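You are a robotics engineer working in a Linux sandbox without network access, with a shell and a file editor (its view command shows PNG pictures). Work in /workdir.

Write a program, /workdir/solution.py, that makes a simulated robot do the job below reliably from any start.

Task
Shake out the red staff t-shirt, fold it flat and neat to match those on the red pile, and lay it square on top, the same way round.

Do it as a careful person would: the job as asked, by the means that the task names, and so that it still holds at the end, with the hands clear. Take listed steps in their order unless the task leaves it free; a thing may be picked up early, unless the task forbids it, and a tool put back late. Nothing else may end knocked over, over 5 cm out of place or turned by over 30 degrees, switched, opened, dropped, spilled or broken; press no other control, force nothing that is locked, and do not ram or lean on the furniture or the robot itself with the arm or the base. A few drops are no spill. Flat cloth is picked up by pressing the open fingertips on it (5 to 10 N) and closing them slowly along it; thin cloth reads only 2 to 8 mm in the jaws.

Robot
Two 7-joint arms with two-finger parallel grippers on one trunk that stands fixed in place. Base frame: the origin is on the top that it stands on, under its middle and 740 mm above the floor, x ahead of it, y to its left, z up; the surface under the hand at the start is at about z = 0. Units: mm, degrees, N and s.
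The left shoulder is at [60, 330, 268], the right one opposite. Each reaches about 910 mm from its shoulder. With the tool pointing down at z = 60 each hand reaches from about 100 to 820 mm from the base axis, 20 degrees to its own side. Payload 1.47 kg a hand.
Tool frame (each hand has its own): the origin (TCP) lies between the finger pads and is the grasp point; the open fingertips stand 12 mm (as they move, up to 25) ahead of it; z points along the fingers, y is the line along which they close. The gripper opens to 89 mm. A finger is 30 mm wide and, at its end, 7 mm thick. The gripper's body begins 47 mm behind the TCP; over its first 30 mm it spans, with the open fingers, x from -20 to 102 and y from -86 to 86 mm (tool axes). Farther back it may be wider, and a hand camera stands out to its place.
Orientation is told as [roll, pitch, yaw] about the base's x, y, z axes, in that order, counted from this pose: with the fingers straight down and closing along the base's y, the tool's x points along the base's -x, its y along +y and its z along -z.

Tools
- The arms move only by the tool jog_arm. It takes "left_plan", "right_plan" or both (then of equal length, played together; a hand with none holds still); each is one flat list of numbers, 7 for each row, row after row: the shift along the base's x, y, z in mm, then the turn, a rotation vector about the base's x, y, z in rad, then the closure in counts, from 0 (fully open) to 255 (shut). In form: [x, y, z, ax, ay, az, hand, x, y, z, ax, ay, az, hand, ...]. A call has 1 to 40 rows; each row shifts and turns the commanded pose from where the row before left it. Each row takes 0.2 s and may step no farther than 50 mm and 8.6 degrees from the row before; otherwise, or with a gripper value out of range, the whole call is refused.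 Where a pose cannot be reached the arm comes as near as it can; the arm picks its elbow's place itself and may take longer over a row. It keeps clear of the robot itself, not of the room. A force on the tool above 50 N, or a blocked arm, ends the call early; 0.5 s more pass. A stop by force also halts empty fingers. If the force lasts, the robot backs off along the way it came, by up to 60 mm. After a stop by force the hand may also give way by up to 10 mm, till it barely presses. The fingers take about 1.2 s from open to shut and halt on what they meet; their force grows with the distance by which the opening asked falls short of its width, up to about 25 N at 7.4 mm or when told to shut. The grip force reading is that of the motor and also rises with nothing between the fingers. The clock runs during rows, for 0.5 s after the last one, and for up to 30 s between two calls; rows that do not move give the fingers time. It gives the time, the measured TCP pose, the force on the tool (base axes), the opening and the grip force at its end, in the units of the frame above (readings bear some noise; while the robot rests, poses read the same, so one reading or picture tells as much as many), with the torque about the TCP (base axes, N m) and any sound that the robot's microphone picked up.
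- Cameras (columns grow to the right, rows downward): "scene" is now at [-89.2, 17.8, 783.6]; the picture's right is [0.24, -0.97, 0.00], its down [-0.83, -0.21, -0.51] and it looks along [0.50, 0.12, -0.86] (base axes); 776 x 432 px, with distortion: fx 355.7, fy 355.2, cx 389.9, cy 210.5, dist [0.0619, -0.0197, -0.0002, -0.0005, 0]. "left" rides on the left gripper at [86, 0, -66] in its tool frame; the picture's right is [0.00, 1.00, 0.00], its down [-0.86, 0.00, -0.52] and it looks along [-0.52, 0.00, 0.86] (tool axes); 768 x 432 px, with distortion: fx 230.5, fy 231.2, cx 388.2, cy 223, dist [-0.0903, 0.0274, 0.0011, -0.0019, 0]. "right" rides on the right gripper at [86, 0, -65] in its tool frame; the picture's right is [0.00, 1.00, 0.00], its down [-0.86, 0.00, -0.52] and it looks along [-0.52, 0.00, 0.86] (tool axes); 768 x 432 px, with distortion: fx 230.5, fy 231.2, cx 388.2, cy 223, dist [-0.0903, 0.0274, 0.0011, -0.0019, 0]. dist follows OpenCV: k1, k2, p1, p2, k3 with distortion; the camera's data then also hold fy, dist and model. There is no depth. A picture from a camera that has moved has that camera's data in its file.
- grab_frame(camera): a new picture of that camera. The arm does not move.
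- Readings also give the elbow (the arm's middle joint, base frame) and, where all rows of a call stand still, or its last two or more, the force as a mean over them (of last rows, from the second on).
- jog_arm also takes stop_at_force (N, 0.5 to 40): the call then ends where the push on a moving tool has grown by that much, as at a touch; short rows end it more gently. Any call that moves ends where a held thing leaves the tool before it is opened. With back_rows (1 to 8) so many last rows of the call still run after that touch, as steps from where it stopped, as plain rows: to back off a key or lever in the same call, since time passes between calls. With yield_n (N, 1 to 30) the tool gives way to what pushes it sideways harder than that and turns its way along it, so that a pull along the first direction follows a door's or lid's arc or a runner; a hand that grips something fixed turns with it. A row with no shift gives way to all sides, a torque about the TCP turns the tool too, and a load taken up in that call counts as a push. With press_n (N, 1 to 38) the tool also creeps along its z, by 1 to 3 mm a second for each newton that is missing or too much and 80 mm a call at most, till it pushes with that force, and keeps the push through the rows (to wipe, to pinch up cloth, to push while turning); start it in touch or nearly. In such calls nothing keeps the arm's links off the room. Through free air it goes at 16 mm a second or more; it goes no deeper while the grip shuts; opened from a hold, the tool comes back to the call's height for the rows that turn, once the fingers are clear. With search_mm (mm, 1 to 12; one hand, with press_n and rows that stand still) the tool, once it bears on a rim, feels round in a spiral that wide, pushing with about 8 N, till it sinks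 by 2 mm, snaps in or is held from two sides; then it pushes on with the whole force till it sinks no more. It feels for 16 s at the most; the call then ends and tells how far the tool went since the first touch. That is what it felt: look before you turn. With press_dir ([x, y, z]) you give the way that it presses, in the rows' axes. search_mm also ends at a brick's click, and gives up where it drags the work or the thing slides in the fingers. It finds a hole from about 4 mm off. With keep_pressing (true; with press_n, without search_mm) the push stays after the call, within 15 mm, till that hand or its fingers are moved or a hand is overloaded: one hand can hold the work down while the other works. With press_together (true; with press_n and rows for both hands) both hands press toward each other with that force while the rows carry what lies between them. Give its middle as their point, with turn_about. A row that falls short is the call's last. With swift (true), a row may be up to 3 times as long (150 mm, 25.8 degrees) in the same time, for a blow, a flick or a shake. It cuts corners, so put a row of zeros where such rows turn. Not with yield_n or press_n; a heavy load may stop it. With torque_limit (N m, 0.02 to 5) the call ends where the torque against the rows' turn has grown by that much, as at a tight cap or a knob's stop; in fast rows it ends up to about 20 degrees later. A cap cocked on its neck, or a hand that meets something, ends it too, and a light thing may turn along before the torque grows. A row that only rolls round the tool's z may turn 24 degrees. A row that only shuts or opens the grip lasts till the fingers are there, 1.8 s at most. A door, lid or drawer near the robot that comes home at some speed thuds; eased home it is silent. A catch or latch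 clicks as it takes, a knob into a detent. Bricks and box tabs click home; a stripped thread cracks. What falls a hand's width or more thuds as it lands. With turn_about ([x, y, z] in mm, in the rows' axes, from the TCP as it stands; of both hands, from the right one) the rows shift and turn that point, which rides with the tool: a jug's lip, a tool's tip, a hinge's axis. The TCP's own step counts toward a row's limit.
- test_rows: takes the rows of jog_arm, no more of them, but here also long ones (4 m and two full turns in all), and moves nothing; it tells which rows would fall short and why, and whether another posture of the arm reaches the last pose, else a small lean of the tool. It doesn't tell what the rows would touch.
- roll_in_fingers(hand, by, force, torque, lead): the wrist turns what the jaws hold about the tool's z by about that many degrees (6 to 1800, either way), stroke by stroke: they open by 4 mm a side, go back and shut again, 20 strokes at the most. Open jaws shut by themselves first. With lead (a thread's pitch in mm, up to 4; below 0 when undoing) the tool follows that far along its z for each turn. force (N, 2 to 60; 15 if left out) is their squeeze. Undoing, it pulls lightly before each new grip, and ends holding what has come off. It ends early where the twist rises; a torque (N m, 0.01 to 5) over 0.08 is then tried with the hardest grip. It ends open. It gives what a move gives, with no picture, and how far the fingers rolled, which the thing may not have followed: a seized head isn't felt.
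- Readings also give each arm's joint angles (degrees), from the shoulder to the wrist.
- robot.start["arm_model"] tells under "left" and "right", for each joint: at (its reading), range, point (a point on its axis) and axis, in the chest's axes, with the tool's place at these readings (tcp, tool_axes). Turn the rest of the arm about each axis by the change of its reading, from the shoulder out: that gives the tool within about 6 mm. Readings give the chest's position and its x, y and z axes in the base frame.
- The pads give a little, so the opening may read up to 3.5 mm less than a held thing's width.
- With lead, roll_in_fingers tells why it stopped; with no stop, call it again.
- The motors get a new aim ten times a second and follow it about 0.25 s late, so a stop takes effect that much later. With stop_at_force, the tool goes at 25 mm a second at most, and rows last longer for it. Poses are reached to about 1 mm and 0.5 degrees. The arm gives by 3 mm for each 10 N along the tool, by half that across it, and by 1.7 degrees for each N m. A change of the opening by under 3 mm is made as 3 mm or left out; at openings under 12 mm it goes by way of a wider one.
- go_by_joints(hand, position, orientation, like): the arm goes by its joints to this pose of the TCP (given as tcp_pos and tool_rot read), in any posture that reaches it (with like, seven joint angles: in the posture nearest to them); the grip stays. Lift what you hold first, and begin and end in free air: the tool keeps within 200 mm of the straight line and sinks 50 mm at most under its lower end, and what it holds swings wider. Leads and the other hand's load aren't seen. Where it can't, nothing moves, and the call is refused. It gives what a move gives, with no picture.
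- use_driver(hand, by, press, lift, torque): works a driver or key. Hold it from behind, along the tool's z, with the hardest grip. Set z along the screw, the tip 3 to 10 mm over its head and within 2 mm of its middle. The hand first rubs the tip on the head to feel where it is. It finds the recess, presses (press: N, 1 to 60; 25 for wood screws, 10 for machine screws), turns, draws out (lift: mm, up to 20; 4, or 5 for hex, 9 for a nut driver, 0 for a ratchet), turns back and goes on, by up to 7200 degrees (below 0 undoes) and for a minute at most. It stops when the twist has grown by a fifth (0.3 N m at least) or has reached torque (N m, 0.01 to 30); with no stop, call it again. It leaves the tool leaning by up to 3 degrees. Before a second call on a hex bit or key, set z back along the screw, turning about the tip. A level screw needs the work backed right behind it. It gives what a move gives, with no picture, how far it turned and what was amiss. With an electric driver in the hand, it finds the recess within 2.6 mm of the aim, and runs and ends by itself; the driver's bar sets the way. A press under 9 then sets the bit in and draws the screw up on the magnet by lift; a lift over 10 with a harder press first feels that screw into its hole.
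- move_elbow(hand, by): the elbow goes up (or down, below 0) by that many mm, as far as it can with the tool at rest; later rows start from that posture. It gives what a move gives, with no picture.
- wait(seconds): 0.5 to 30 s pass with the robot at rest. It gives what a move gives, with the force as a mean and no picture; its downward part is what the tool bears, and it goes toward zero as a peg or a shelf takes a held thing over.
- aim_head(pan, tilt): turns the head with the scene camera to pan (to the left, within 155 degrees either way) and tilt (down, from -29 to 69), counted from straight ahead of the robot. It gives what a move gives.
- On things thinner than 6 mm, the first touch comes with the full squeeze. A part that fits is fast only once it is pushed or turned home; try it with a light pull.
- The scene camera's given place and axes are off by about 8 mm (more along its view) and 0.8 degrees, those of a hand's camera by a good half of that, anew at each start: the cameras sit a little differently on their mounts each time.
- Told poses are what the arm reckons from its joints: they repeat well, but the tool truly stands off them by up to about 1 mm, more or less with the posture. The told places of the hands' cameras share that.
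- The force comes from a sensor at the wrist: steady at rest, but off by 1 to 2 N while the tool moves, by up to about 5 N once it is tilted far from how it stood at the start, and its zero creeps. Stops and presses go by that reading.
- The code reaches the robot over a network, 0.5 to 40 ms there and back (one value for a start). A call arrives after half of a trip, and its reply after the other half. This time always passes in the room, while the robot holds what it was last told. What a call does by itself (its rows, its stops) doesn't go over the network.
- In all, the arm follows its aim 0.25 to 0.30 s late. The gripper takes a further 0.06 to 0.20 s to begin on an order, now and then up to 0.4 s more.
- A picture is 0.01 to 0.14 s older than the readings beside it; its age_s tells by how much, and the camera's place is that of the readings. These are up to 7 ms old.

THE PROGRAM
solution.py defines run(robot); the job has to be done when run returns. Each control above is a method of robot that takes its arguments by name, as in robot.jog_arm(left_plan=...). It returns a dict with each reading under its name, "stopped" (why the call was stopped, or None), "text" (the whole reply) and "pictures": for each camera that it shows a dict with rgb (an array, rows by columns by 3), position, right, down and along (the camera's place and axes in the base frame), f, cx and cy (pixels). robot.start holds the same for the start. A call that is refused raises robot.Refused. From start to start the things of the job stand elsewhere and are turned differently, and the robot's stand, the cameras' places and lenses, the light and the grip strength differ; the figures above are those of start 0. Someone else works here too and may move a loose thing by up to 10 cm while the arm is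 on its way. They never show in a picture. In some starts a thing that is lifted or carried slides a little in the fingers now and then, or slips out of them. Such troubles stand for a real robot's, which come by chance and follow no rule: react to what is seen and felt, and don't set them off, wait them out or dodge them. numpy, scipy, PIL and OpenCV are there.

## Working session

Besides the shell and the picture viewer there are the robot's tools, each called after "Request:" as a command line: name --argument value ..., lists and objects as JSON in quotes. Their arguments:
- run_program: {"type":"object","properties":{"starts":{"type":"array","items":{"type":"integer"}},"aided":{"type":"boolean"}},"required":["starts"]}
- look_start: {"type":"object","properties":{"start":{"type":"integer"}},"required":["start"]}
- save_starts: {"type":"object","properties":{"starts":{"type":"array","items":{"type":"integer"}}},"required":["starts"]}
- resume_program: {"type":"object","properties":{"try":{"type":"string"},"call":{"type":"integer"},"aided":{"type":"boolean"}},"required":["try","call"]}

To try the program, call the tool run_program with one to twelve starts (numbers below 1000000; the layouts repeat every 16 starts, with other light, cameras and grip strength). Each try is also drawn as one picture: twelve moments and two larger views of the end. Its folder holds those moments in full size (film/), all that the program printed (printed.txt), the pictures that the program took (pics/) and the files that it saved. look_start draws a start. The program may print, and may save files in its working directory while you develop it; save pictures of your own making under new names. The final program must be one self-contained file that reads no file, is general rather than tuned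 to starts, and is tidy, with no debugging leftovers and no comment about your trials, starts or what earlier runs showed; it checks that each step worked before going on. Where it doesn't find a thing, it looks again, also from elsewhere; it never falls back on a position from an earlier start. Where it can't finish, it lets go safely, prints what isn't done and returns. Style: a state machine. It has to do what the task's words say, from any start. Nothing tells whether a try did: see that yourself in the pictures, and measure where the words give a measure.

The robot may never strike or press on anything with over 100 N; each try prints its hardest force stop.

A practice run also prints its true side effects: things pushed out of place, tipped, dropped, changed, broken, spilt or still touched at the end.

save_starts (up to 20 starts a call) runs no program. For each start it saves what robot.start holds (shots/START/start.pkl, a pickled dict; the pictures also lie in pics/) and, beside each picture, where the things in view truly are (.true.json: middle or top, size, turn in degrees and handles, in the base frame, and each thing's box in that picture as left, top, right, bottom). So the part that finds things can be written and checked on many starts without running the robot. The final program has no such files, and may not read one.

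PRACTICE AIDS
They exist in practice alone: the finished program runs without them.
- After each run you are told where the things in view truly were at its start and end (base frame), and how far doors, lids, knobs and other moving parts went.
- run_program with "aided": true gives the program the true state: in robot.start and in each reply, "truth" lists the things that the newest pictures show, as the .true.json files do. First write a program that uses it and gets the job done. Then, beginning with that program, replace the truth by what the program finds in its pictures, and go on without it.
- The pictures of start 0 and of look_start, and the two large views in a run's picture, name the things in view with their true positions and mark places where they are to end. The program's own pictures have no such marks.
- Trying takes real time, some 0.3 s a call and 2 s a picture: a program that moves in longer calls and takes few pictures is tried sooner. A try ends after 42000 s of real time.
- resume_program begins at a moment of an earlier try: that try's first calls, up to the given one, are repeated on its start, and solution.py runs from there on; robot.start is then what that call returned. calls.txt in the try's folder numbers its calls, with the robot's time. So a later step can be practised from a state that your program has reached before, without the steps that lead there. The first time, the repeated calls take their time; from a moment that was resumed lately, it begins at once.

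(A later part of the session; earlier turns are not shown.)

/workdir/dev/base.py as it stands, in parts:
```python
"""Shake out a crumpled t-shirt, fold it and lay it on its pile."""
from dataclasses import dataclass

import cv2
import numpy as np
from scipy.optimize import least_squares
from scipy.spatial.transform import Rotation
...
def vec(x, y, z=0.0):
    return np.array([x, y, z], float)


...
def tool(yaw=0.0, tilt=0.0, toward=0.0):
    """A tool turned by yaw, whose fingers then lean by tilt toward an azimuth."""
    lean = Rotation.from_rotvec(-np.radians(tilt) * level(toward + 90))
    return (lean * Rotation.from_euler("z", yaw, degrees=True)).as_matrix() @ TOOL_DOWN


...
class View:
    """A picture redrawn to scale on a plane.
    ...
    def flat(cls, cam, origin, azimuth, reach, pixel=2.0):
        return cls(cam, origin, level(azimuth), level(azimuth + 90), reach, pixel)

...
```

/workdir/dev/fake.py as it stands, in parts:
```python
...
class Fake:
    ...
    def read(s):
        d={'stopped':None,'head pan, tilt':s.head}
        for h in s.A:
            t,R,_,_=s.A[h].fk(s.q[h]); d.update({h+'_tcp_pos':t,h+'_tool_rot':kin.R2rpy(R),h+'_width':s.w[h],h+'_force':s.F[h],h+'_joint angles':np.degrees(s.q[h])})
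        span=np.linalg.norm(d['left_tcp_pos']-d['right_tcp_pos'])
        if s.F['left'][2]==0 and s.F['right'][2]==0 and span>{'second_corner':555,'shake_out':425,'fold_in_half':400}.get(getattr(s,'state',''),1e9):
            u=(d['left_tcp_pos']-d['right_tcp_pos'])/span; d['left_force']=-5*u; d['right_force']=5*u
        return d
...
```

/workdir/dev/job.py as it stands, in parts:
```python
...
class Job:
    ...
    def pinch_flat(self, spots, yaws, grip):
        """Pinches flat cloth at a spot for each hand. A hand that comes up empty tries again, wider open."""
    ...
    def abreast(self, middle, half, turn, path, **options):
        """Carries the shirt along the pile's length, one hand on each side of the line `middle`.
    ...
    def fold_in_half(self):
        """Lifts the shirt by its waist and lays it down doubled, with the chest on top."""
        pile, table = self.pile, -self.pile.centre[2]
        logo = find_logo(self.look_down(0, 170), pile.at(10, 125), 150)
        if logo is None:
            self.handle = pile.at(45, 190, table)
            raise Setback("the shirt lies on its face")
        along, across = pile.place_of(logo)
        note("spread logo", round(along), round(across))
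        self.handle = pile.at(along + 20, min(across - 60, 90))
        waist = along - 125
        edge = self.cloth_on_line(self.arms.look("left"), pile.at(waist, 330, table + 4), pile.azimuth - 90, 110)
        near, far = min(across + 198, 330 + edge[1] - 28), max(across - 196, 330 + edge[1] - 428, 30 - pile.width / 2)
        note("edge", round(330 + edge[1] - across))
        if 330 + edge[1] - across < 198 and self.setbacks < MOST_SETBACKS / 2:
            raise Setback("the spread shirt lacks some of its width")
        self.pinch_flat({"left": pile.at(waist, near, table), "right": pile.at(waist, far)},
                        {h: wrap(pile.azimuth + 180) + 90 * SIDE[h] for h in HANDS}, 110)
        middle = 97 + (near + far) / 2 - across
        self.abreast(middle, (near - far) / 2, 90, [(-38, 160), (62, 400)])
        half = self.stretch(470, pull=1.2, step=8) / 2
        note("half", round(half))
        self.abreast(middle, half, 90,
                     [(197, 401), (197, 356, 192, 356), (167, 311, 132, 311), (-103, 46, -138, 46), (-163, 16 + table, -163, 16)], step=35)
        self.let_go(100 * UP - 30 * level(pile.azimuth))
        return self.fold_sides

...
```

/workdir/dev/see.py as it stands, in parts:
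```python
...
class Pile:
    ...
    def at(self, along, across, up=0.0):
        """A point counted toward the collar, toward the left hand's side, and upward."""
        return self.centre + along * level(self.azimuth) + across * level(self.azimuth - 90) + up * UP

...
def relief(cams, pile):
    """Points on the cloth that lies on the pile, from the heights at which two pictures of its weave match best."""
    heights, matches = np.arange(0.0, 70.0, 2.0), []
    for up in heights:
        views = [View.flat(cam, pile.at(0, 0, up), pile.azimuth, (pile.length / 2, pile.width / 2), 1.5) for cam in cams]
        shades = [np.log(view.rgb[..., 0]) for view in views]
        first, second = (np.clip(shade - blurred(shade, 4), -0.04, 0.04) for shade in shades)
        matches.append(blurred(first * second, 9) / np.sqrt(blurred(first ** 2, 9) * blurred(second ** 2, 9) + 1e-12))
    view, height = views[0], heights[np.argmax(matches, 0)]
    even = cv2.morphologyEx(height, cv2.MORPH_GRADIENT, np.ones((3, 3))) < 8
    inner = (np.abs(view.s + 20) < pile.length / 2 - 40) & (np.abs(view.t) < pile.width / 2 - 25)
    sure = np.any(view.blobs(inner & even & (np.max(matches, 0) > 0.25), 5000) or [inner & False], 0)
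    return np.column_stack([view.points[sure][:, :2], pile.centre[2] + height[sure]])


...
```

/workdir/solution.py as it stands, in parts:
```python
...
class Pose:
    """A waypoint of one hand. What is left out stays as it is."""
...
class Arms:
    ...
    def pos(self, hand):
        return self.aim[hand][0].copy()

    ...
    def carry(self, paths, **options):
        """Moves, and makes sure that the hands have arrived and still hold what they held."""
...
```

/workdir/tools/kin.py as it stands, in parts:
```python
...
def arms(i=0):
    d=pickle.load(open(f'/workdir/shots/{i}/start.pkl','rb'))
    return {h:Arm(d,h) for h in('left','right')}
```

```bash
cd /workdir && python dev/build.py final && python -m pyflakes solution.py 2>&1 | head; awk 'length>125{print FILENAME": "FNR": "length}' solution.py; wc -l solution.py; sed -n '/the job/,$p' solution.py | head -150
```

```text
python3.13: No module named pyflakes
solution.py: 716: 146
solution.py: 872: 139
solution.py: 890: 132
988 solution.py
# ----------------------------------------------------------------- the job

PARK = {"left": vec(280, 330, 380), "right": vec(330, -420, 380)}
ELBOW_OUT = {"left": [42, -54, -20, 129, -17, 103, -154], "right": [49, -54, -36, 122, -29, 104, -162]}
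TABLE_GAZES = ((0, 55), (-35, 50), (35, 50))
CURTAIN_GAZE = (0, 36)
BEFORE_PINCH = 27.0     # height of the TCP over flat cloth at which open fingertips are about to touch it
HANG_YAWS = (-80, -110, -55, -80)      # turns of the right hand that may bring the lowest corner to lie flat
FLAT_CORNER = 104       # angle that a corner fills at the least if it is not folded over
CORNER_THICKNESS = 5.8  # opening of the jaws with one corner in them, at the most
MOST_SETBACKS = 6


class Job:
    """Each state is a method that returns the next state."""

    def __init__(self, robot):
        self.arms = Arms(robot)
        self.pile = None
        self.sighting = None        # the pile as the head's camera last saw it
        self.gaze = TABLE_GAZES[0]
        self.length = None          # how far the shirt hangs down from the right hand
        self.span = None            # distance between the hands at which the cloth is about to be taut
        self.handle = None          # where the shirt can be taken up again while it lies flat
        self.lays = 0               # tries at the first corner from the present hold
        self.corner_tries = 0       # tries at the second
        self.setbacks = 0

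    def run(self):
        state = self.survey
        while state is not None:
            try:
                state = state()
            except (Setback, self.arms.robot.Refused) as trouble:
                print(f"{state.__name__}: {trouble}")
                if state == self.give_up:
                    return
                self.setbacks += 1
                state = self.recover if self.setbacks <= MOST_SETBACKS else self.give_up

    # ---- shared steps

    def both(self, waypoints, **options):
        """Carries the shirt along waypoints(hand, side)."""
        self.arms.carry({h: waypoints(h, SIDE[h]) for h in HANDS}, **options)

    def park(self):
        """Takes the open hands out of the way, with the elbows turned outward."""
        arms = self.arms
        arms.move({h: [Pose(arms.pos(h) + max(0, 250 - arms.pos(h)[2]) * UP, grip=OPEN),
                       Pose(rot=tool(100 * SIDE[h])) if arms.turned(h) else Pose(),
                       Pose(PARK[h], tool())] for h in HANDS})
        for hand in HANDS:
            if np.abs(arms.joints(hand) - ELBOW_OUT[hand]).max() > 10:
                arms.swing(hand, PARK[hand], 0, ELBOW_OUT[hand])

    def let_go(self, away, grip=120):
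        arms = self.arms
        arms.move({h: [Pose(grip=grip), Pose(arms.pos(h) + away)] for h in HANDS})

    def pinch_flat(self, spots, yaws, grip):
        """Pinches flat cloth at a spot for each hand. A hand that comes up empty tries again, wider open."""
        arms, empty = self.arms, list(spots)
        for wider in (0, 20, 40):
            arms.move({h: [Pose(spots[h] + (60 if wider else 200) * UP, tool(yaws[h]), grip - wider),
                           Pose(spots[h] + BEFORE_PINCH * UP)] for h in empty})
            arms.pinch(empty)
            empty = [h for h in spots if not arms.holds(h)]
            if not empty:
                self.handle = None
                return
        self.let_go(100 * UP, grip)
        raise Setback("the flat shirt could not be pinched")

    def stretch(self, most, pull, step):
        """Parts the hands until the cloth between them is taut. Gives their distance."""
        arms = self.arms
        line = arms.pos("left") - arms.pos("right")
        span = np.linalg.norm(line)
        line /= span

        def tension():
            return (arms.force("right") - arms.force("left")) @ line / 2
        while span < most and tension() < pull:
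            span += step
            self.both(lambda h, s: Pose(arms.pos(h) + s * step / 2 * line))
        return span

    # ---- finding the pile

    def follow_pile(self):
        """Looks whether the pile has been shifted, and keeps track of it. True if it has."""
        before = self.sighting
        now = find_pile(self.arms.look_ahead(*self.gaze), before.logo, 220)
        if now is None or max(abs(now.length - before.length), abs(now.width - before.width)) > 20:
            return False
        if np.linalg.norm(now.logo - before.logo) < 4 and abs(wrap(now.azimuth - before.azimuth)) < 2:
            return False
        self.pile, self.sighting = self.pile.shifted(before, now), now
        return True

    def survey(self):
        """Finds the pile, feels its height, and learns on it how the right hand's camera sits."""
        arms = self.arms
        self.park()
        for self.gaze in TABLE_GAZES:
            rough = find_pile(arms.look_ahead(*self.gaze), vec(450, 0, 35), 550)
            if rough is not None:
                break
        else:
            raise Setback("the pile is not in sight")
        arms.mount_errors.clear()
        cams = []
        for along, across, up, turn in ((0, 110, 340, 90), (-130, 0, 300, 0), (-60, -60, 300, -90), (-110, 50, 220, 45)):
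            arms.move({"right": camera_over(rough.at(along, across, up), wrap(rough.azimuth) + turn)})
            cams.append(arms.look("right"))
        arms.move({"right": Pose(rough.at(0, 0, 50), grip=SHUT)})
        arms.touch(["right"], 4)
        near = vec(*rough.logo[:2], arms.pos("right")[2] - TIP)
        self.park()
        marks = [find_logo(cam, near, 150) for cam in cams]
        if any(mark is None or np.linalg.norm(mark - near) > 50 for mark in marks):
            raise Setback("the pile was not where it had been seen")
        error = mount_error(cams, marks, near[2])
        sightings = [find_pile(remounted(cam, error), near, 150) for cam in cams[:2]]
        if None in sightings:
            raise Setback("the pile could not be measured")
        self.pile, self.sighting = Pile.between(sightings), rough
        if self.follow_pile():
            self.pile = None
            raise Setback("the pile was shifted while it was measured")
        arms.mount_errors["right"] = error
        return self.grab

    # ---- opening the shirt

    def find_heap(self, cam):
        """The middle of the loose shirt, a spot on its top, and the yaw at which to take it.

        Both are counted from the heap's longest tail, so that they turn with the heap.
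        """
        view = View.flat(cam, vec(400, 0, 55), 0, (330, 520), 3.0)
        heap = loose_cloth(cam, view, self.pile, 8000)
        inner = [] if heap is None else view.points[~view.grown(~heap, 15)]
        if len(inner) == 0:
            return None
        middle = view.centre(heap)
        offsets = view.points[heap] - middle
        radii = np.linalg.norm(offsets, axis=1)
        tail = azimuth_of(offsets[radii > radii.max() - 8].mean(0))
```

```bash
cd /workdir && awk 'length>120{print FNR": "$0}' solution.py
```

```text
335:         views = [View.flat(cam, pile.at(0, 0, up), pile.azimuth, (pile.length / 2, pile.width / 2), 1.5) for cam in cams]
614:         for along, across, up, turn in ((0, 110, 340, 90), (-130, 0, 300, 0), (-60, -60, 300, -90), (-110, 50, 220, 45)):
716:         arms.carry({"right": [Pose(vec(*arms.pos("right")[:2], 400)), Pose(vec(300, 40, 500), tool(turn)), Pose(top, tool(turn, 70, 45)), Pose()],
872:                      [(197, 401), (197, 356, 192, 356), (167, 311, 132, 311), (-103, 46, -138, 46), (-163, 16 + table, -163, 16)], step=35)
890:         self.pinch_flat({"left": pile.at(fold + 30, line, table + 7), "right": pile.at(fold + 30 + self.span, line + 5, table + 7)},
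```

```bash
cd /workdir && python - <<'E'
def sub(path,old,new,n=1):
    s=open(path).read(); assert s.count(old)==n,(old,s.count(old)); open(path,'w').write(s.replace(old,new))
J='dev/job.py'
sub('dev/see.py','''    heights, matches = np.arange(0.0, 70.0, 2.0), []
    for up in heights:
        views = [View.flat(cam, pile.at(0, 0, up), pile.azimuth, (pile.length / 2, pile.width / 2), 1.5) for cam in cams]
''','''    heights, reach, matches = np.arange(0.0, 70.0, 2.0), (pile.length / 2, pile.width / 2), []
    for up in heights:
        views = [View.flat(cam, pile.at(0, 0, up), pile.azimuth, reach, 1.5) for cam in cams]
''')
sub(J,'''        for along, across, up, turn in ((0, 110, 340, 90), (-130, 0, 300, 0), (-60, -60, 300, -90), (-110, 50, 220, 45)):
''','''        for along, across, up, turn in SURVEY_VIEWS:
''')
sub(J,'''BEFORE_PINCH = 27.0     # height of the TCP over flat cloth at which open fingertips are about to touch it
HANG_YAWS = (-80, -110, -55, -80)      # turns of the right hand that may bring the lowest corner to lie flat
FLAT_CORNER = 104       # angle that a corner fills at the least if it is not folded over
CORNER_THICKNESS = 5.8  # opening of the jaws with one corner in them, at the most
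''','''SURVEY_VIEWS = ((0, 110, 340, 90), (-130, 0, 300, 0), (-60, -60, 300, -90), (-110, 50, 220, 45))
BEFORE_PINCH = 27.0                 # height of the TCP over flat cloth at which open fingertips are about to touch
HANG_YAWS = (-80, -110, -55, -80)   # turns of the right hand that may bring the lowest corner to lie flat
FLAT_CORNER = 104                   # angle that a corner fills at the least if it is not folded over
CORNER_THICKNESS = 5.8              # opening of the jaws with one corner in them, at the most
''')
sub(J,'''        arms.carry({"right": [Pose(vec(*arms.pos("right")[:2], 400)), Pose(vec(300, 40, 500), tool(turn)), Pose(top, tool(turn, 70, 45)), Pose()],
''','''        arms.carry({"right": [Pose(vec(*arms.pos("right")[:2], 400)), Pose(vec(300, 40, 500), tool(turn)),
                              Pose(top, tool(turn, 70, 45)), Pose()],
''')
sub(J,'''        self.abreast(middle, half, 90,
                     [(197, 401), (197, 356, 192, 356), (167, 311, 132, 311), (-103, 46, -138, 46), (-163, 16 + table, -163, 16)], step=35)
''','''        self.abreast(middle, half, 90, [(197, 401), (197, 356, 192, 356), (167, 311, 132, 311),
                                        (-103, 46, -138, 46), (-163, 16 + table, -163, 16)], step=35)
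''')
sub(J,'''        self.pinch_flat({"left": pile.at(fold + 30, line, table + 7), "right": pile.at(fold + 30 + self.span, line + 5, table + 7)},
''','''        self.pinch_flat({"left": pile.at(fold + 30, line, table + 7),
                         "right": pile.at(fold + 30 + self.span, line + 5, table + 7)},
''')
sub('dev/base.py','''"""Shake out a crumpled t-shirt, fold it and lay it on its pile."""''','''"""Shake out a crumpled t-shirt, fold it and lay it on its pile.

The shirt is lifted by the top of its heap until a corner of the hem hangs lowest, taken by both corners of the hem
and shaken out. It is then spread, doubled at the waist, and laid on the pile with both sides tucked under.
Lengths are in mm, angles in degrees, forces in N.
"""''')
E
python dev/fake.py | head -3; python dev/build.py final && awk 'length>120{print FNR": "$0}' solution.py; python - <<'E'
import ast,re
src=open('/workdir/solution.py').read(); t=ast.parse(src)
names=[n.name for n in ast.walk(t) if isinstance(n,(ast.FunctionDef,ast.ClassDef))]+[x.id for n in t.body if isinstance(n,ast.Assign) for x in ast.walk(n.targets[0]) if isinstance(x,ast.Name)]
print([n for n in names if len(re.findall(r'\b'+n+r'\b',src))<2])
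E
sed -n '/def grab/,$p' solution.py
```

```text
The shirt lies folded on the pile.
The shirt lies folded on the pile.
The shirt lies folded on the pile.
[]
    def grab(self):
        """Takes the heap by its top. Where the jaws come up empty they go lower, and at last they pinch."""
        arms = self.arms
        found = next(filter(None, (self.find_heap(arms.look_ahead(*gaze)) for gaze in TABLE_GAZES)), None)
        if found is None:
            raise Setback("the shirt is not in sight")
        arms.swing_elbow_up("right", vec(*found[0][:2], 300), 0)
        self.lays = self.corner_tries = 0
        for height in (98, 65):
            arms.move({"right": Pose(vec(*found[0][:2], 300), tool(0, -5), OPEN)})
            found = self.find_heap(arms.look("right"))
            if found is None:
                raise Setback("the shirt is no longer where it was seen")
            _, (x, y, _), yaw = found
            arms.move({"right": [Pose(vec(x, y, 200), tool(yaw)), Pose(vec(x, y, height)), Pose(grip=SHUT)]})
            if arms.holds("right"):
                return self.hang
        self.pinch_flat({"right": vec(x, y, 5)}, {"right": yaw}, 130)
        return self.hang

    def take_up(self):
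        """Takes up the flat shirt again near its neck."""
        arms, spot = self.arms, self.handle
        self.handle = None
        arms.swing_elbow_up("right", spot + 250 * UP, 0)
        self.pinch_flat({"right": spot}, {"right": 0}, 130)
        self.lays = self.corner_tries = 0
        return self.hang

    def find_trailing_tip(self, hand, outward, sharp):
        """The tip of the cloth on the table that lies farthest toward `outward`, as seen from close by.

        From there it is looked for toward `sharp`, along which no edge of it runs.
        """
        arms = self.arms
        cam = arms.look_ahead(*TABLE_GAZES[0])
        view = View.flat(cam, vec(330, 0, 5), 0, (210, 230), 2.0)
        cloth = loose_cloth(cam, view, self.pile, 2000)
        tip = None if cloth is None else find_tip(view, cloth, outward)
        if tip is not None:
            arms.carry({hand: Pose(tip.point + 15 * level(outward) + 120 * UP, tool(outward), 80)})
            view = View.flat(arms.look(hand), tip.point, 0, (130, 130), 1.5)
            tip = find_tip(view, cloth_of(view), sharp, tip.point)
        return tip

    def pinch_tip(self, hand, tip):
        """Pinches a corner with the jaws closing across the hem, so that the hem is not gathered."""
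        hem = tip.inward - 55 * SIDE[hand]
        spot = tip.point + 17 * level(hem) + 22 * level(hem + 90 * SIDE[hand])
        spot[2] = BEFORE_PINCH
        self.arms.carry({hand: [Pose(spot + 40 * UP, tool(hem + 180), 125), Pose(spot)]})
        return self.arms.pinch([hand])

    def hang(self):
        """Lets the shirt hang from the right hand, and sees how far down it reaches."""
        arms = self.arms
        if self.lays == len(HANG_YAWS):
            raise Setback("no corner could be taken from this hold")
        turn, top = HANG_YAWS[self.lays], vec(290, 40, 800)
        self.lays += 1
        arms.carry({"right": [Pose(vec(*arms.pos("right")[:2], 400)), Pose(vec(300, 40, 500), tool(turn)),
                              Pose(top, tool(turn, 70, 45)), Pose()],
                    "left": [Pose(vec(330, 350, 300), tool(90), 80), Pose(vec(400, 380, 250), tool(140)),
                             Pose(vec(420, 380, 150), tool(180, 50, -100)), Pose()]}, rows=[1, 1, 1, 3])
        found = lowest_tip(arms.look("left"), self.pile, top + vec(15, 15), level(0), 200)
        if found is None:
            raise Setback("the shirt does not hang from the hand")
        self.length = np.clip(top[2] - found[1], 400, 740)
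        return self.first_corner

    def first_corner(self):
        """Draws the hanging shirt's lowest corner over the table, for the left hand to take."""
        arms, heading, turn = self.arms, -48, HANG_YAWS[self.lays - 1]
        start = vec(225, 85, self.length + 15)
        end = start + 370 * level(heading) - 225 * UP
        arms.carry({"right": [Pose(p, reaching("right", p, turn, least, 45)) for p, least in
                              ((start + 40 * UP, 50), (start, 45), (end, 10))],
                    "left": [Pose(vec(330, 370, 250), tool(130)), Pose(), Pose()]})
        tip = self.find_trailing_tip("left", heading + 180, heading + 164)
        choosy = self.lays < len(HANG_YAWS) - 1
        if tip is None or choosy and tip.angle < FLAT_CORNER:
            return self.hang
        if not self.pinch_tip("left", tip):
            arms.carry({"left": Pose(arms.pos("left") + 30 * UP, grip=80)})
            return self.hang
        arms.carry({"left": Pose(vec(300, 100, 250)), "right": Pose(vec(400, -220, 480), tool())})
        if arms.width("left") > CORNER_THICKNESS:
            return self.drop_corner
        self.span = self.length - 100
        return self.second_corner

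    def drop_corner(self):
        """The left hand has caught more than a corner, and lets go of it."""
        arms = self.arms
        arms.carry({"left": [Pose(vec(300, 100, 200), tool(90)), Pose(grip=80), Pose(vec(280, 250, 300))],
                    "right": [Pose(vec(340, -80, 500), tool()), Pose(), Pose()]})
        return self.hang

    def second_corner(self):
        """The shirt hangs stretched between the hands. The right one changes over to its lowest tip."""
        arms, span = self.arms, self.span

        def curtain(x, left_y, z):
            ends = {"left": vec(x, left_y, z), "right": vec(x, left_y - np.sqrt(span ** 2 - 50 ** 2), z + 50)}
            return {h: Pose(ends[h], reaching(h, ends[h], yaw)) for h, yaw in (("left", 90), ("right", 0))}
        arms.carry(curtain(440, span / 2, 620))
        span = self.stretch(820, pull=1.4, step=20) - 10
        left = arms.pos("left")
        found = lowest_tip(arms.look_ahead(*CURTAIN_GAZE), self.pile, vec(425, 0, 700), level(90), 450, bias=0.6)
        depth = 0 if found is None else left[2] - found[0][2]
        if depth < 280 and self.corner_tries == 0 and self.lays < len(HANG_YAWS) - 1:
            return self.drop_corner
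        if depth < 220:
            raise Setback("no corner hangs down between the hands")
        aside = np.clip(left[1] - found[0][1], 120, 300)
        path = [curtain(x, aside, depth + z) for x, z in ((240, 90), (195, 30), (260, -10), (520, -185))]
        self.both(lambda h, s: [poses[h] for poses in path])
        drop = self.pile.at(0, 0, 100)
        arms.carry({"right": [Pose(drop), Pose(grip=60), Pose(drop + vec(-40, 0, 150))]})
        arms.swing_elbow_up("right", vec(420, -250, 290), -130)
        self.corner_tries += 1
        for _ in range(2):
            tip = self.find_trailing_tip("right", 155, 155)
            if tip is not None and self.pinch_tip("right", tip):
                return self.shake_out
            arms.carry({"right": [Pose(arms.pos("right") + 100 * UP, grip=80), Pose(vec(420, -250, 290), tool(-130))]})
        raise Setback("the second corner could not be pinched")

    def shake_out(self):
        """Holds the shirt up, shakes it, and sees whether it hangs open from its hem."""
        arms = self.arms
        arms.carry({"left": [Pose(vec(400, 200, 350), tool(90, 10)), Pose(vec(330, 178, 760), tool(70, 55))],
                    "right": [Pose(vec(330, -130, 350), tool(-120, 10)), Pose(vec(330, -178, 760), tool(-70, 55))]})
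        self.span = self.stretch(500, pull=2.6, step=10)
        up = {h: arms.pos(h) for h in HANDS}
        self.both(lambda h, s: [Pose(up[h] - 110 * UP), Pose(), Pose(up[h]), Pose()] * 2, step=150, swift=True)
        fill = fill_under(arms.look_ahead(*CURTAIN_GAZE), up["left"], up["right"])
        if self.span < 500 and fill > 0.9:
            return self.spread
        if self.corner_tries >= 2:
            raise Setback("the shirt would not hang open")
        self.span -= 10
        return self.second_corner

    # ---- folding

    def abreast(self, middle, half, turn, path, **options):
        """Carries the shirt along the pile's length, one hand on each side of the line `middle`.

        The path gives (along, up) of the fingertips: once for both, or the left's and then the right's.
        """
        def waypoints(hand, side):
            places = [p[:2] if hand == "left" else p[-2:] for p in path]
            tips = [self.pile.at(along, middle + side * half, up) for along, up in places]
            yaw = wrap(self.pile.azimuth + 180) + side * turn
            return [fingertips(tip, reaching(hand, tip + TIP * UP, yaw)) for tip in tips]
        self.both(waypoints, **options)

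    def yaw_in_file(self, hand):
        return wrap(self.pile.azimuth + (180 if hand == "left" else 0))

    def in_file(self, path, toward=None, **options):
        """Carries the shirt with the left hand at the folded end and the right one at the shoulder.

        The path gives the left fingertips' along, across and up, and the least lean. Pairs are (left, right).
        """
        def waypoint(hand, place):
            along, across, up, lean = (np.broadcast_to(value, 2)[HANDS.index(hand)] for value in place)
            tip = self.pile.at(along + (self.span if hand == "right" else 0), across, up)
            return fingertips(tip, reaching(hand, tip + TIP * UP, self.yaw_in_file(hand), int(lean), toward))
        self.both(lambda h, s: [waypoint(h, place) for place in path], **options)

    def look_down(self, along, across):
        """A picture of the shirt from above. The left hand waits beside it."""
        pile, yaw = self.pile, wrap(self.pile.azimuth + 90)
        self.arms.swing_elbow_up("left", pile.at(-90, 420, 200), wrap(pile.azimuth - 90))
        self.arms.swing_elbow_up("right", camera_over(pile.at(along, across, 330), yaw).pos, yaw)
        return self.arms.look("right")

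    def cloth_on_line(self, cam, middle, azimuth, reach):
        """Where the cloth begins and ends on a level line, counted from its middle."""
        view = View.flat(cam, middle, azimuth, (reach, 12), 1.5)
        strips = view.blobs(view.opened(view.red, 6), 400)
        if not strips:
            raise Setback("the shirt does not lie where it was laid")
        return view.s[strips[0]].min(), view.s[strips[0]].max()

    def spread(self):
        """Lays the shirt half on the pile, with its top tucked under and its hem over the table's edge."""
        table, half = -self.pile.centre[2], self.span / 2 - 4
        self.abreast(440, half, 80, [(-190, 640)])
        self.follow_pile()
        self.abreast(136, half, 80, [(0, 680), (45, 670), (55, 625), (180, 520), (160, 488),
                                     (-298, 61, -298, 81), (-323, 30 + table, -323, 21)], step=40)
        self.let_go(120 * UP, 100)
        return self.fold_in_half

    def fold_in_half(self):
        """Lifts the shirt by its waist and lays it down doubled, with the chest on top."""
        pile, table = self.pile, -self.pile.centre[2]
        logo = find_logo(self.look_down(0, 170), pile.at(10, 125), 150)
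        if logo is None:
            self.handle = pile.at(45, 190, table)
            raise Setback("the shirt lies on its face")
        along, across = pile.place_of(logo)
        self.handle = pile.at(along + 20, min(across - 60, 90))
        waist = along - 125
        edge = self.cloth_on_line(self.arms.look("left"), pile.at(waist, 330, table + 4), pile.azimuth - 90, 110)
        near, far = min(across + 198, 330 + edge[1] - 28), max(across - 196, 330 + edge[1] - 428, 30 - pile.width / 2)
        if 330 + edge[1] - across < 198 and self.setbacks < MOST_SETBACKS / 2:
            raise Setback("the spread shirt lacks some of its width")
        self.pinch_flat({"left": pile.at(waist, near, table), "right": pile.at(waist, far)},
                        {h: wrap(pile.azimuth + 180) + 90 * SIDE[h] for h in HANDS}, 110)
        middle = 97 + (near + far) / 2 - across
        self.abreast(middle, (near - far) / 2, 90, [(-38, 160), (62, 400)])
        half = self.stretch(470, pull=1.2, step=8) / 2
        self.abreast(middle, half, 90, [(197, 401), (197, 356, 192, 356), (167, 311, 132, 311),
                                        (-103, 46, -138, 46), (-163, 16 + table, -163, 16)], step=35)
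        self.let_go(100 * UP - 30 * level(pile.azimuth))
        return self.fold_sides

    def fold_sides(self):
        """Lifts the doubled shirt along the line of its near side's fold, so that this side falls behind."""
        pile, table = self.pile, -self.pile.centre[2]
        cam = self.look_down(-10, 225)
        logo = find_logo(cam, pile.at(-60, 100, 8), 120)
        if logo is None:
            raise Setback("the doubled shirt does not show its print")
        along, across = pile.place_of(logo)
        self.handle = pile.at(along + 205, across - 80, 5)
        collar = find_collar(cam, logo, pile.azimuth)
        skew = 0 if collar is None else np.clip(pile.place_of(collar)[1] - across, -20, 35)
        line = across + 136 + 0.6 * skew
        fold, shoulder = self.cloth_on_line(cam, pile.at(0, line, table + 10), pile.azimuth, 260)
        self.span = min(shoulder - fold - 55, 246)
        self.pinch_flat({"left": pile.at(fold + 30, line, table + 7),
                         "right": pile.at(fold + 30 + self.span, line + 5, table + 7)},
                        {h: self.yaw_in_file(h) for h in HANDS}, 85)
        self.in_file([(-135, 200, 200, 0), (-135, 170, 450, 0), (-200, 260, 500, 0), (-330, 350, 500, 10)])
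        self.follow_pile()
        return self.lay_on_pile

    def lay_on_pile(self):
        """Draws the lower side across the pile and turns back over it, so that it lies tucked under."""
        self.in_file([(-200, 240, 522, 0), (-109, 140, 522, 0)])
        self.in_file([(-109, 100, 522, 20), (-109, 78, 478, 46), (-109, -65, 367, 66), (-109, -157, 289, 78),
                      (-115, -102, 265, 76), (-138, (77, 70), 92, 20), (-143, (124, 116), 18, 30)],
                     toward=self.pile.azimuth + 90, step=35)
        self.let_go(60 * UP + 50 * level(self.pile.azimuth - 90), 150)
        return self.pat

    def look_at_top(self):
        """Pictures of the pile's top from its near side and from its folded end."""
        arms, pile, cams = self.arms, self.pile, []
        for along, across, up, turn in ((0, 110, 360, 90), (-150, 0, 300, 0)):
            pose = camera_over(pile.at(along, across, up), wrap(pile.azimuth + turn))
            arms.move({"right": Pose(pose.pos, pose.rot, OPEN)})
            cams.append(arms.look("right"))
        return cams

    def pat(self):
        """Pats down the humps in the folded shirt."""
        arms, pile = self.arms, self.pile
        self.handle = pile.at(130, -95, 20)
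        arms.move({"left": Pose(pile.at(-150, 400, 250), grip=OPEN), "right": Pose(pile.at(60, 170, 200))})
        for _ in range(2):
            humps = humps_in(relief(self.look_at_top(), pile), pile.centre[2] + 30)
            for hump in humps[:4]:
                over = vec(*hump[:2], pile.centre[2] + 105)
                arms.move({"right": [Pose(over, reaching("right", over, -90), SHUT), Pose(over - 60 * UP)]})
                arms.touch(["right"], 8)
                arms.move({"right": Pose(over)})
        return self.inspect

    def inspect(self):
        """Measures how the folded shirt lies on the pile."""
        pile = self.pile
        cams = self.look_at_top()
        self.park()
        sightings = [find_pile(cam, pile.logo + 24 * UP, 150) for cam in cams]
        if None in sightings:
            raise Setback("the folded shirt is not square")
        stack = Pile.between(sightings)
        collar = find_collar(cams[0], stack.logo, pile.azimuth)
        if collar is None:
            raise Setback("the folded shirt does not show its collar")
        growth = np.array([stack.length - pile.length, stack.width - pile.width])
        flaws = (("overhangs the pile by", max(np.abs(pile.place_of(stack.centre)) + growth / 2), 22),
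                 ("has its collar off the middle by", abs(stack.place_of(collar)[1]), 25),
                 ("has a corner that sticks out by", jutting(cams[1], pile, 18), 14))
        for flaw, size, most in flaws:
            if size > most:
                raise Setback(f"the folded shirt {flaw} {size:.0f} mm")
        if humps_in(relief(cams, pile), pile.centre[2] + 45):
            raise Setback("the folded shirt does not lie flat")
        print("The shirt lies folded on the pile.")
        return None

    # ---- setbacks

    def put_down(self):
        """Lowers what the hands hold into a heap beside the pile, and clears the hands."""
        arms = self.arms
        held = [h for h in HANDS if arms.holds(h)]
        if held:
            spot = self.pile.at(-10, 310)
            places = {h: spot + 135 * SIDE[h] * (len(held) - 1) * level(90) for h in held}

            def above(hand, height):
                pos = vec(*places[hand][:2], height)
                return Pose(pos, reaching(hand, pos, 80 * SIDE[hand]))
            free = {h: Pose(PARK[h], grip=OPEN) for h in HANDS if h not in held}
            if free:
                arms.move({h: [Pose(arms.pos(h) + 100 * UP), pose] for h, pose in free.items()})
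            arms.move({h: [above(h, 700), above(h, 110), Pose(grip=120)] for h in held})
        self.park()

    def recover(self):
        """Finds the way back into the work after a setback."""
        if self.pile is None:
            return self.survey
        if self.arms.holds("right") and self.corner_tries == 0 and self.lays < len(HANG_YAWS):
            return self.drop_corner if self.arms.holds("left") else self.hang
        self.put_down()
        self.follow_pile()
        return self.grab if self.handle is None else self.take_up

    def give_up(self):
        print("Not done: the shirt does not lie neatly folded on the pile.")
        self.put_down()
        return None


def run(robot):
    Job(robot).run()
```

Request:
run_program --starts '[250,251,252,253,254,255,256,257,258,259,260,261]'

```text
start 250: the program ran to its end; ended at 548 s after 300 calls; force stops 0; side effects: none; picture: runs/041_start250/film.png
truly, at the start (base frame, mm): red staff t-shirt middle [352.0, 38.0, 46.0], its own corners (two of the hem, then the upper outer ends) [[388.0, -63.0, 2.0], [379.0, -27.0, 1.0], [447.0, -5.0, 30.0], [436.0, -14.0, 4.0]], the middle of its top edge [328.0, 96.0, 79.0], 12% lying open; folded staff t-shirt middle [503.0, -229.0, 29.0], turned 136.0 degrees; folded staff t-shirt middle [502.0, -236.0, 9.0], turned 134.0 degrees; laundry basket middle [251.0, -499.0, 45.0], turned 135.0 degrees
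truly, at the end (base frame, mm): red staff t-shirt middle [501.0, -226.0, 50.0], its own corners (two of the hem, then the upper outer ends) [[409.0, -298.0, 48.0], [325.0, -238.0, 51.0], [483.0, -274.0, 49.0], [420.0, -281.0, 40.0]], the middle of its top edge [378.0, -352.0, 41.0], 29% lying open; laundry basket middle [251.0, -499.0, 45.0], turned 135.0 degrees; folded staff t-shirt middle [503.0, -229.0, 29.0], turned 136.0 degrees
fold_in_half: the spread shirt lacks some of its width
fold_in_half: the spread shirt lacks some of its width
The shirt lies folded on the pile.

start 251: the program ran to its end; ended at 247 s after 140 calls; force stops 0; side effects: none; picture: runs/041_start251/film.png
truly, at the start (base frame, mm): red staff t-shirt middle [322.0, 81.0, 46.0], its own corners (two of the hem, then the upper outer ends) [[350.0, -22.0, 2.0], [344.0, 14.0, 1.0], [414.0, 31.0, 30.0], [402.0, 22.0, 4.0]], the middle of its top edge [303.0, 139.0, 80.0], 12% lying open; folded staff t-shirt middle [538.0, -194.0, 29.0], turned 136.0 degrees; folded staff t-shirt middle [537.0, -201.0, 9.0], turned 134.0 degrees
truly, at the end (base frame, mm): red staff t-shirt middle [550.0, -184.0, 50.0], its own corners (two of the hem, then the upper outer ends) [[481.0, -295.0, 41.0], [394.0, -228.0, 41.0], [526.0, -254.0, 52.0], [476.0, -208.0, 40.0]], the middle of its top edge [424.0, -318.0, 41.0], 30% lying open; laundry basket middle [286.0, -463.0, 45.0], turned 135.0 degrees
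The shirt lies folded on the pile.

start 252: the program ran to its end; ended at 460 s after 261 calls; force stops 0; side effects: none; picture: runs/041_start252/film.png
truly, at the start (base frame, mm): red staff t-shirt middle [375.0, 44.0, 46.0], its own corners (two of the hem, then the upper outer ends) [[430.0, -48.0, 2.0], [415.0, -14.0, 1.0], [477.0, 21.0, 30.0], [469.0, 9.0, 4.0]], the middle of its top edge [341.0, 95.0, 80.0], 12% lying open; folded staff t-shirt middle [574.0, -229.0, 29.0], turned 136.0 degrees; folded staff t-shirt middle [573.0, -236.0, 9.0], turned 134.0 degrees
truly, at the end (base frame, mm): red staff t-shirt middle [579.0, -216.0, 51.0], its own corners (two of the hem, then the upper outer ends) [[475.0, -266.0, 42.0], [425.0, -238.0, 42.0], [579.0, -265.0, 48.0], [505.0, -278.0, 40.0]], the middle of its top edge [458.0, -347.0, 41.0], 27% lying open; laundry basket middle [322.0, -499.0, 45.0], turned 135.0 degrees
inspect: the folded shirt does not show its collar
The shirt lies folded on the pile.

start 253: the program ran to its end; ended at 232 s after 137 calls; force stops 0; side effects: none; picture: runs/041_start253/film.png
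truly, at the start (base frame, mm): red staff t-shirt middle [283.0, 5.0, 46.0], its own corners (two of the hem, then the upper outer ends) [[307.0, -100.0, 2.0], [303.0, -64.0, 1.0], [373.0, -49.0, 30.0], [361.0, -58.0, 4.0]], the middle of its top edge [266.0, 64.0, 80.0], 12% lying open; folded staff t-shirt middle [467.0, -265.0, 29.0], turned 136.0 degrees; folded staff t-shirt middle [467.0, -272.0, 9.0], turned 134.0 degrees; laundry basket middle [216.0, -534.0, 45.0], turned 135.0 degrees
truly, at the end (base frame, mm): red staff t-shirt middle [473.0, -252.0, 50.0], its own corners (two of the hem, then the upper outer ends) [[406.0, -358.0, 48.0], [338.0, -282.0, 49.0], [441.0, -311.0, 51.0], [396.0, -277.0, 40.0]], the middle of its top edge [344.0, -379.0, 41.0], 30% lying open; laundry basket middle [216.0, -534.0, 45.0], turned 135.0 degrees; folded staff t-shirt middle [468.0, -265.0, 29.0], turned 136.0 degrees; folded staff t-shirt middle [467.0, -272.0, 9.0], turned 134.0 degrees
The shirt lies folded on the pile.

start 254: the program ran to its end; ended at 933 s after 493 calls; force stops 0; side effects: none; picture: runs/041_start254/film.png
truly, at the start (base frame, mm): red staff t-shirt middle [348.0, 88.0, 46.0], its own corners (two of the hem, then the upper outer ends) [[379.0, -15.0, 2.0], [372.0, 21.0, 1.0], [441.0, 41.0, 30.0], [430.0, 32.0, 4.0]], the middle of its top edge [327.0, 146.0, 81.0], 12% lying open; folded staff t-shirt middle [538.0, -194.0, 29.0], turned 136.0 degrees; folded staff t-shirt middle [537.0, -201.0, 9.0], turned 134.0 degrees
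truly, at the end (base frame, mm): red staff t-shirt middle [523.0, -92.0, 4.0], its own corners (two of the hem, then the upper outer ends) [[527.0, 203.0, -157.0], [745.0, -52.0, -196.0], [599.0, -394.0, 10.0], [243.0, -89.0, 13.0]], the middle of its top edge [423.0, -217.0, 42.0], 52% lying open; laundry basket middle [286.0, -463.0, 45.0], turned 135.0 degrees
fold_in_half: the spread shirt lacks some of its width
fold_in_half: the spread shirt lacks some of its width
fold_in_half: the spread shirt lacks some of its width
shake_out: the shirt would not hang open
fold_in_half: the shirt lies on its face
fold_in_half: the shirt lies on its face
fold_in_half: the shirt lies on its face
Not done: the shirt does not lie neatly folded on the pile.

start 255: the program ran to its end; ended at 232 s after 127 calls; force stops 0; side effects: none; picture: runs/041_start255/film.png
truly, at the start (base frame, mm): red staff t-shirt middle [334.0, 57.0, 46.0], its own corners (two of the hem, then the upper outer ends) [[352.0, -49.0, 2.0], [350.0, -12.0, 1.0], [421.0, -1.0, 30.0], [408.0, -9.0, 4.0]], the middle of its top edge [320.0, 117.0, 80.0], 12% lying open; folded staff t-shirt middle [538.0, -194.0, 29.0], turned 136.0 degrees; folded staff t-shirt middle [537.0, -201.0, 9.0], turned 134.0 degrees; laundry basket middle [286.0, -463.0, 45.0], turned 135.0 degrees
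truly, at the end (base frame, mm): red staff t-shirt middle [543.0, -184.0, 50.0], its own corners (two of the hem, then the upper outer ends) [[487.0, -298.0, 47.0], [418.0, -229.0, 54.0], [498.0, -253.0, 45.0], [459.0, -193.0, 41.0]], the middle of its top edge [411.0, -316.0, 41.0], 30% lying open; laundry basket middle [286.0, -463.0, 45.0], turned 135.0 degrees
The shirt lies folded on the pile.

start 256: the program ran to its end; ended at 251 s after 138 calls; force stops 0; side effects: none; picture: runs/041_start256/film.png
truly, at the start (base frame, mm): red staff t-shirt middle [350.0, 86.0, 46.0], its own corners (two of the hem, then the upper outer ends) [[355.0, -20.0, 2.0], [357.0, 16.0, 1.0], [428.0, 18.0, 30.0], [416.0, 12.0, 4.0]], the middle of its top edge [343.0, 148.0, 80.0], 12% lying open; folded staff t-shirt middle [538.0, -194.0, 29.0], turned 136.0 degrees; folded staff t-shirt middle [537.0, -201.0, 9.0], turned 134.0 degrees; laundry basket middle [286.0, -463.0, 45.0], turned 135.0 degrees
truly, at the end (base frame, mm): red staff t-shirt middle [544.0, -186.0, 50.0], its own corners (two of the hem, then the upper outer ends) [[490.0, -315.0, 41.0], [425.0, -241.0, 43.0], [505.0, -276.0, 45.0], [493.0, -193.0, 40.0]], the middle of its top edge [428.0, -322.0, 41.0], 29% lying open; laundry basket middle [286.0, -463.0, 45.0], turned 135.0 degrees
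The shirt lies folded on the pile.

start 257: the program ran to its end; ended at 1056 s after 552 calls; force stops 0; side effects: none; picture: runs/041_start257/film.png
truly, at the start (base frame, mm): red staff t-shirt middle [433.0, 37.0, 46.0], its own corners (two of the hem, then the upper outer ends) [[473.0, -62.0, 2.0], [463.0, -27.0, 1.0], [530.0, -2.0, 30.0], [519.0, -12.0, 4.0]], the middle of its top edge [406.0, 93.0, 79.0], 12% lying open; folded staff t-shirt middle [574.0, -229.0, 29.0], turned 136.0 degrees; folded staff t-shirt middle [573.0, -236.0, 9.0], turned 134.0 degrees
truly, at the end (base frame, mm): red staff t-shirt middle [600.0, -90.0, -13.0], its own corners (two of the hem, then the upper outer ends) [[223.0, -50.0, 2.0], [570.0, -272.0, 41.0], [832.0, -218.0, 1.0], [535.0, 153.0, -204.0]], the middle of its top edge [767.0, -52.0, -165.0], 54% lying open; laundry basket middle [322.0, -499.0, 45.0], turned 135.0 degrees
inspect: the folded shirt overhangs the pile by 23 mm
shake_out: the shirt would not hang open
hang: no corner could be taken from this hold
second_corner: no corner hangs down between the hands
shake_out: the shirt slipped out of the fingers
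fold_in_half: the shirt lies on its face
fold_in_half: the shirt lies on its face
Not done: the shirt does not lie neatly folded on the pile.

start 258: the program ran to its end; ended at 258 s after 149 calls; force stops 0; side effects: none; picture: runs/041_start258/film.png
truly, at the start (base frame, mm): red staff t-shirt middle [337.0, 5.0, 46.0], its own corners (two of the hem, then the upper outer ends) [[350.0, -101.0, 2.0], [349.0, -64.0, 1.0], [420.0, -58.0, 30.0], [408.0, -65.0, 4.0]], the middle of its top edge [327.0, 66.0, 80.0], 12% lying open; folded staff t-shirt middle [538.0, -265.0, 29.0], turned 136.0 degrees; folded staff t-shirt middle [537.0, -272.0, 9.0], turned 134.0 degrees; laundry basket middle [286.0, -534.0, 45.0], turned 135.0 degrees
truly, at the end (base frame, mm): red staff t-shirt middle [543.0, -261.0, 50.0], its own corners (two of the hem, then the upper outer ends) [[453.0, -372.0, 41.0], [380.0, -305.0, 41.0], [527.0, -325.0, 49.0], [487.0, -282.0, 40.0]], the middle of its top edge [420.0, -386.0, 41.0], 29% lying open; laundry basket middle [286.0, -534.0, 45.0], turned 135.0 degrees; folded staff t-shirt middle [538.0, -265.0, 29.0], turned 136.0 degrees
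The shirt lies folded on the pile.

start 259: the program ran to its end; ended at 233 s after 136 calls; force stops 0; side effects: none; picture: runs/041_start259/film.png
truly, at the start (base frame, mm): red staff t-shirt middle [275.0, 6.0, 46.0], its own corners (two of the hem, then the upper outer ends) [[284.0, -100.0, 2.0], [285.0, -64.0, 1.0], [356.0, -60.0, 30.0], [343.0, -67.0, 4.0]], the middle of its top edge [268.0, 68.0, 80.0], 12% lying open; folded staff t-shirt middle [467.0, -265.0, 29.0], turned 136.0 degrees; folded staff t-shirt middle [467.0, -272.0, 9.0], turned 134.0 degrees; laundry basket middle [216.0, -534.0, 45.0], turned 135.0 degrees
truly, at the end (base frame, mm): red staff t-shirt middle [471.0, -255.0, 49.0], its own corners (two of the hem, then the upper outer ends) [[419.0, -404.0, 41.0], [376.0, -329.0, 44.0], [433.0, -332.0, 49.0], [413.0, -271.0, 40.0]], the middle of its top edge [341.0, -382.0, 43.0], 30% lying open; laundry basket middle [216.0, -534.0, 45.0], turned 135.0 degrees; folded staff t-shirt middle [468.0, -265.0, 29.0], turned 136.0 degrees; folded staff t-shirt middle [467.0, -272.0, 9.0], turned 134.0 degrees
The shirt lies folded on the pile.

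start 260: the program ran to its end; ended at 240 s after 136 calls; force stops 0; side effects: none; picture: runs/041_start260/film.png
truly, at the start (base frame, mm): red staff t-shirt middle [343.0, 74.0, 46.0], its own corners (two of the hem, then the upper outer ends) [[370.0, -29.0, 2.0], [365.0, 7.0, 1.0], [434.0, 23.0, 30.0], [423.0, 14.0, 4.0]], the middle of its top edge [325.0, 133.0, 80.0], 12% lying open; folded staff t-shirt middle [538.0, -194.0, 29.0], turned 136.0 degrees; folded staff t-shirt middle [537.0, -201.0, 9.0], turned 134.0 degrees; laundry basket middle [286.0, -463.0, 45.0], turned 135.0 degrees
truly, at the end (base frame, mm): red staff t-shirt middle [547.0, -186.0, 50.0], its own corners (two of the hem, then the upper outer ends) [[480.0, -292.0, 43.0], [407.0, -219.0, 45.0], [525.0, -259.0, 49.0], [467.0, -207.0, 40.0]], the middle of its top edge [415.0, -315.0, 41.0], 30% lying open; laundry basket middle [286.0, -463.0, 45.0], turned 135.0 degrees
The shirt lies folded on the pile.

start 261: the program ran to its end; ended at 232 s after 136 calls; force stops 0; side effects: none; picture: runs/041_start261/film.png
truly, at the start (base frame, mm): red staff t-shirt middle [344.0, 85.0, 46.0], its own corners (two of the hem, then the upper outer ends) [[350.0, -22.0, 2.0], [352.0, 15.0, 1.0], [423.0, 17.0, 30.0], [411.0, 11.0, 4.0]], the middle of its top edge [338.0, 146.0, 80.0], 12% lying open; folded staff t-shirt middle [538.0, -194.0, 29.0], turned 136.0 degrees; folded staff t-shirt middle [537.0, -201.0, 9.0], turned 134.0 degrees; laundry basket middle [286.0, -463.0, 45.0], turned 135.0 degrees
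truly, at the end (base frame, mm): red staff t-shirt middle [550.0, -190.0, 49.0], its own corners (two of the hem, then the upper outer ends) [[479.0, -305.0, 41.0], [390.0, -222.0, 41.0], [526.0, -259.0, 48.0], [474.0, -204.0, 40.0]], the middle of its top edge [423.0, -322.0, 41.0], 30% lying open; laundry basket middle [286.0, -463.0, 45.0], turned 135.0 degrees
The shirt lies folded on the pile.
```

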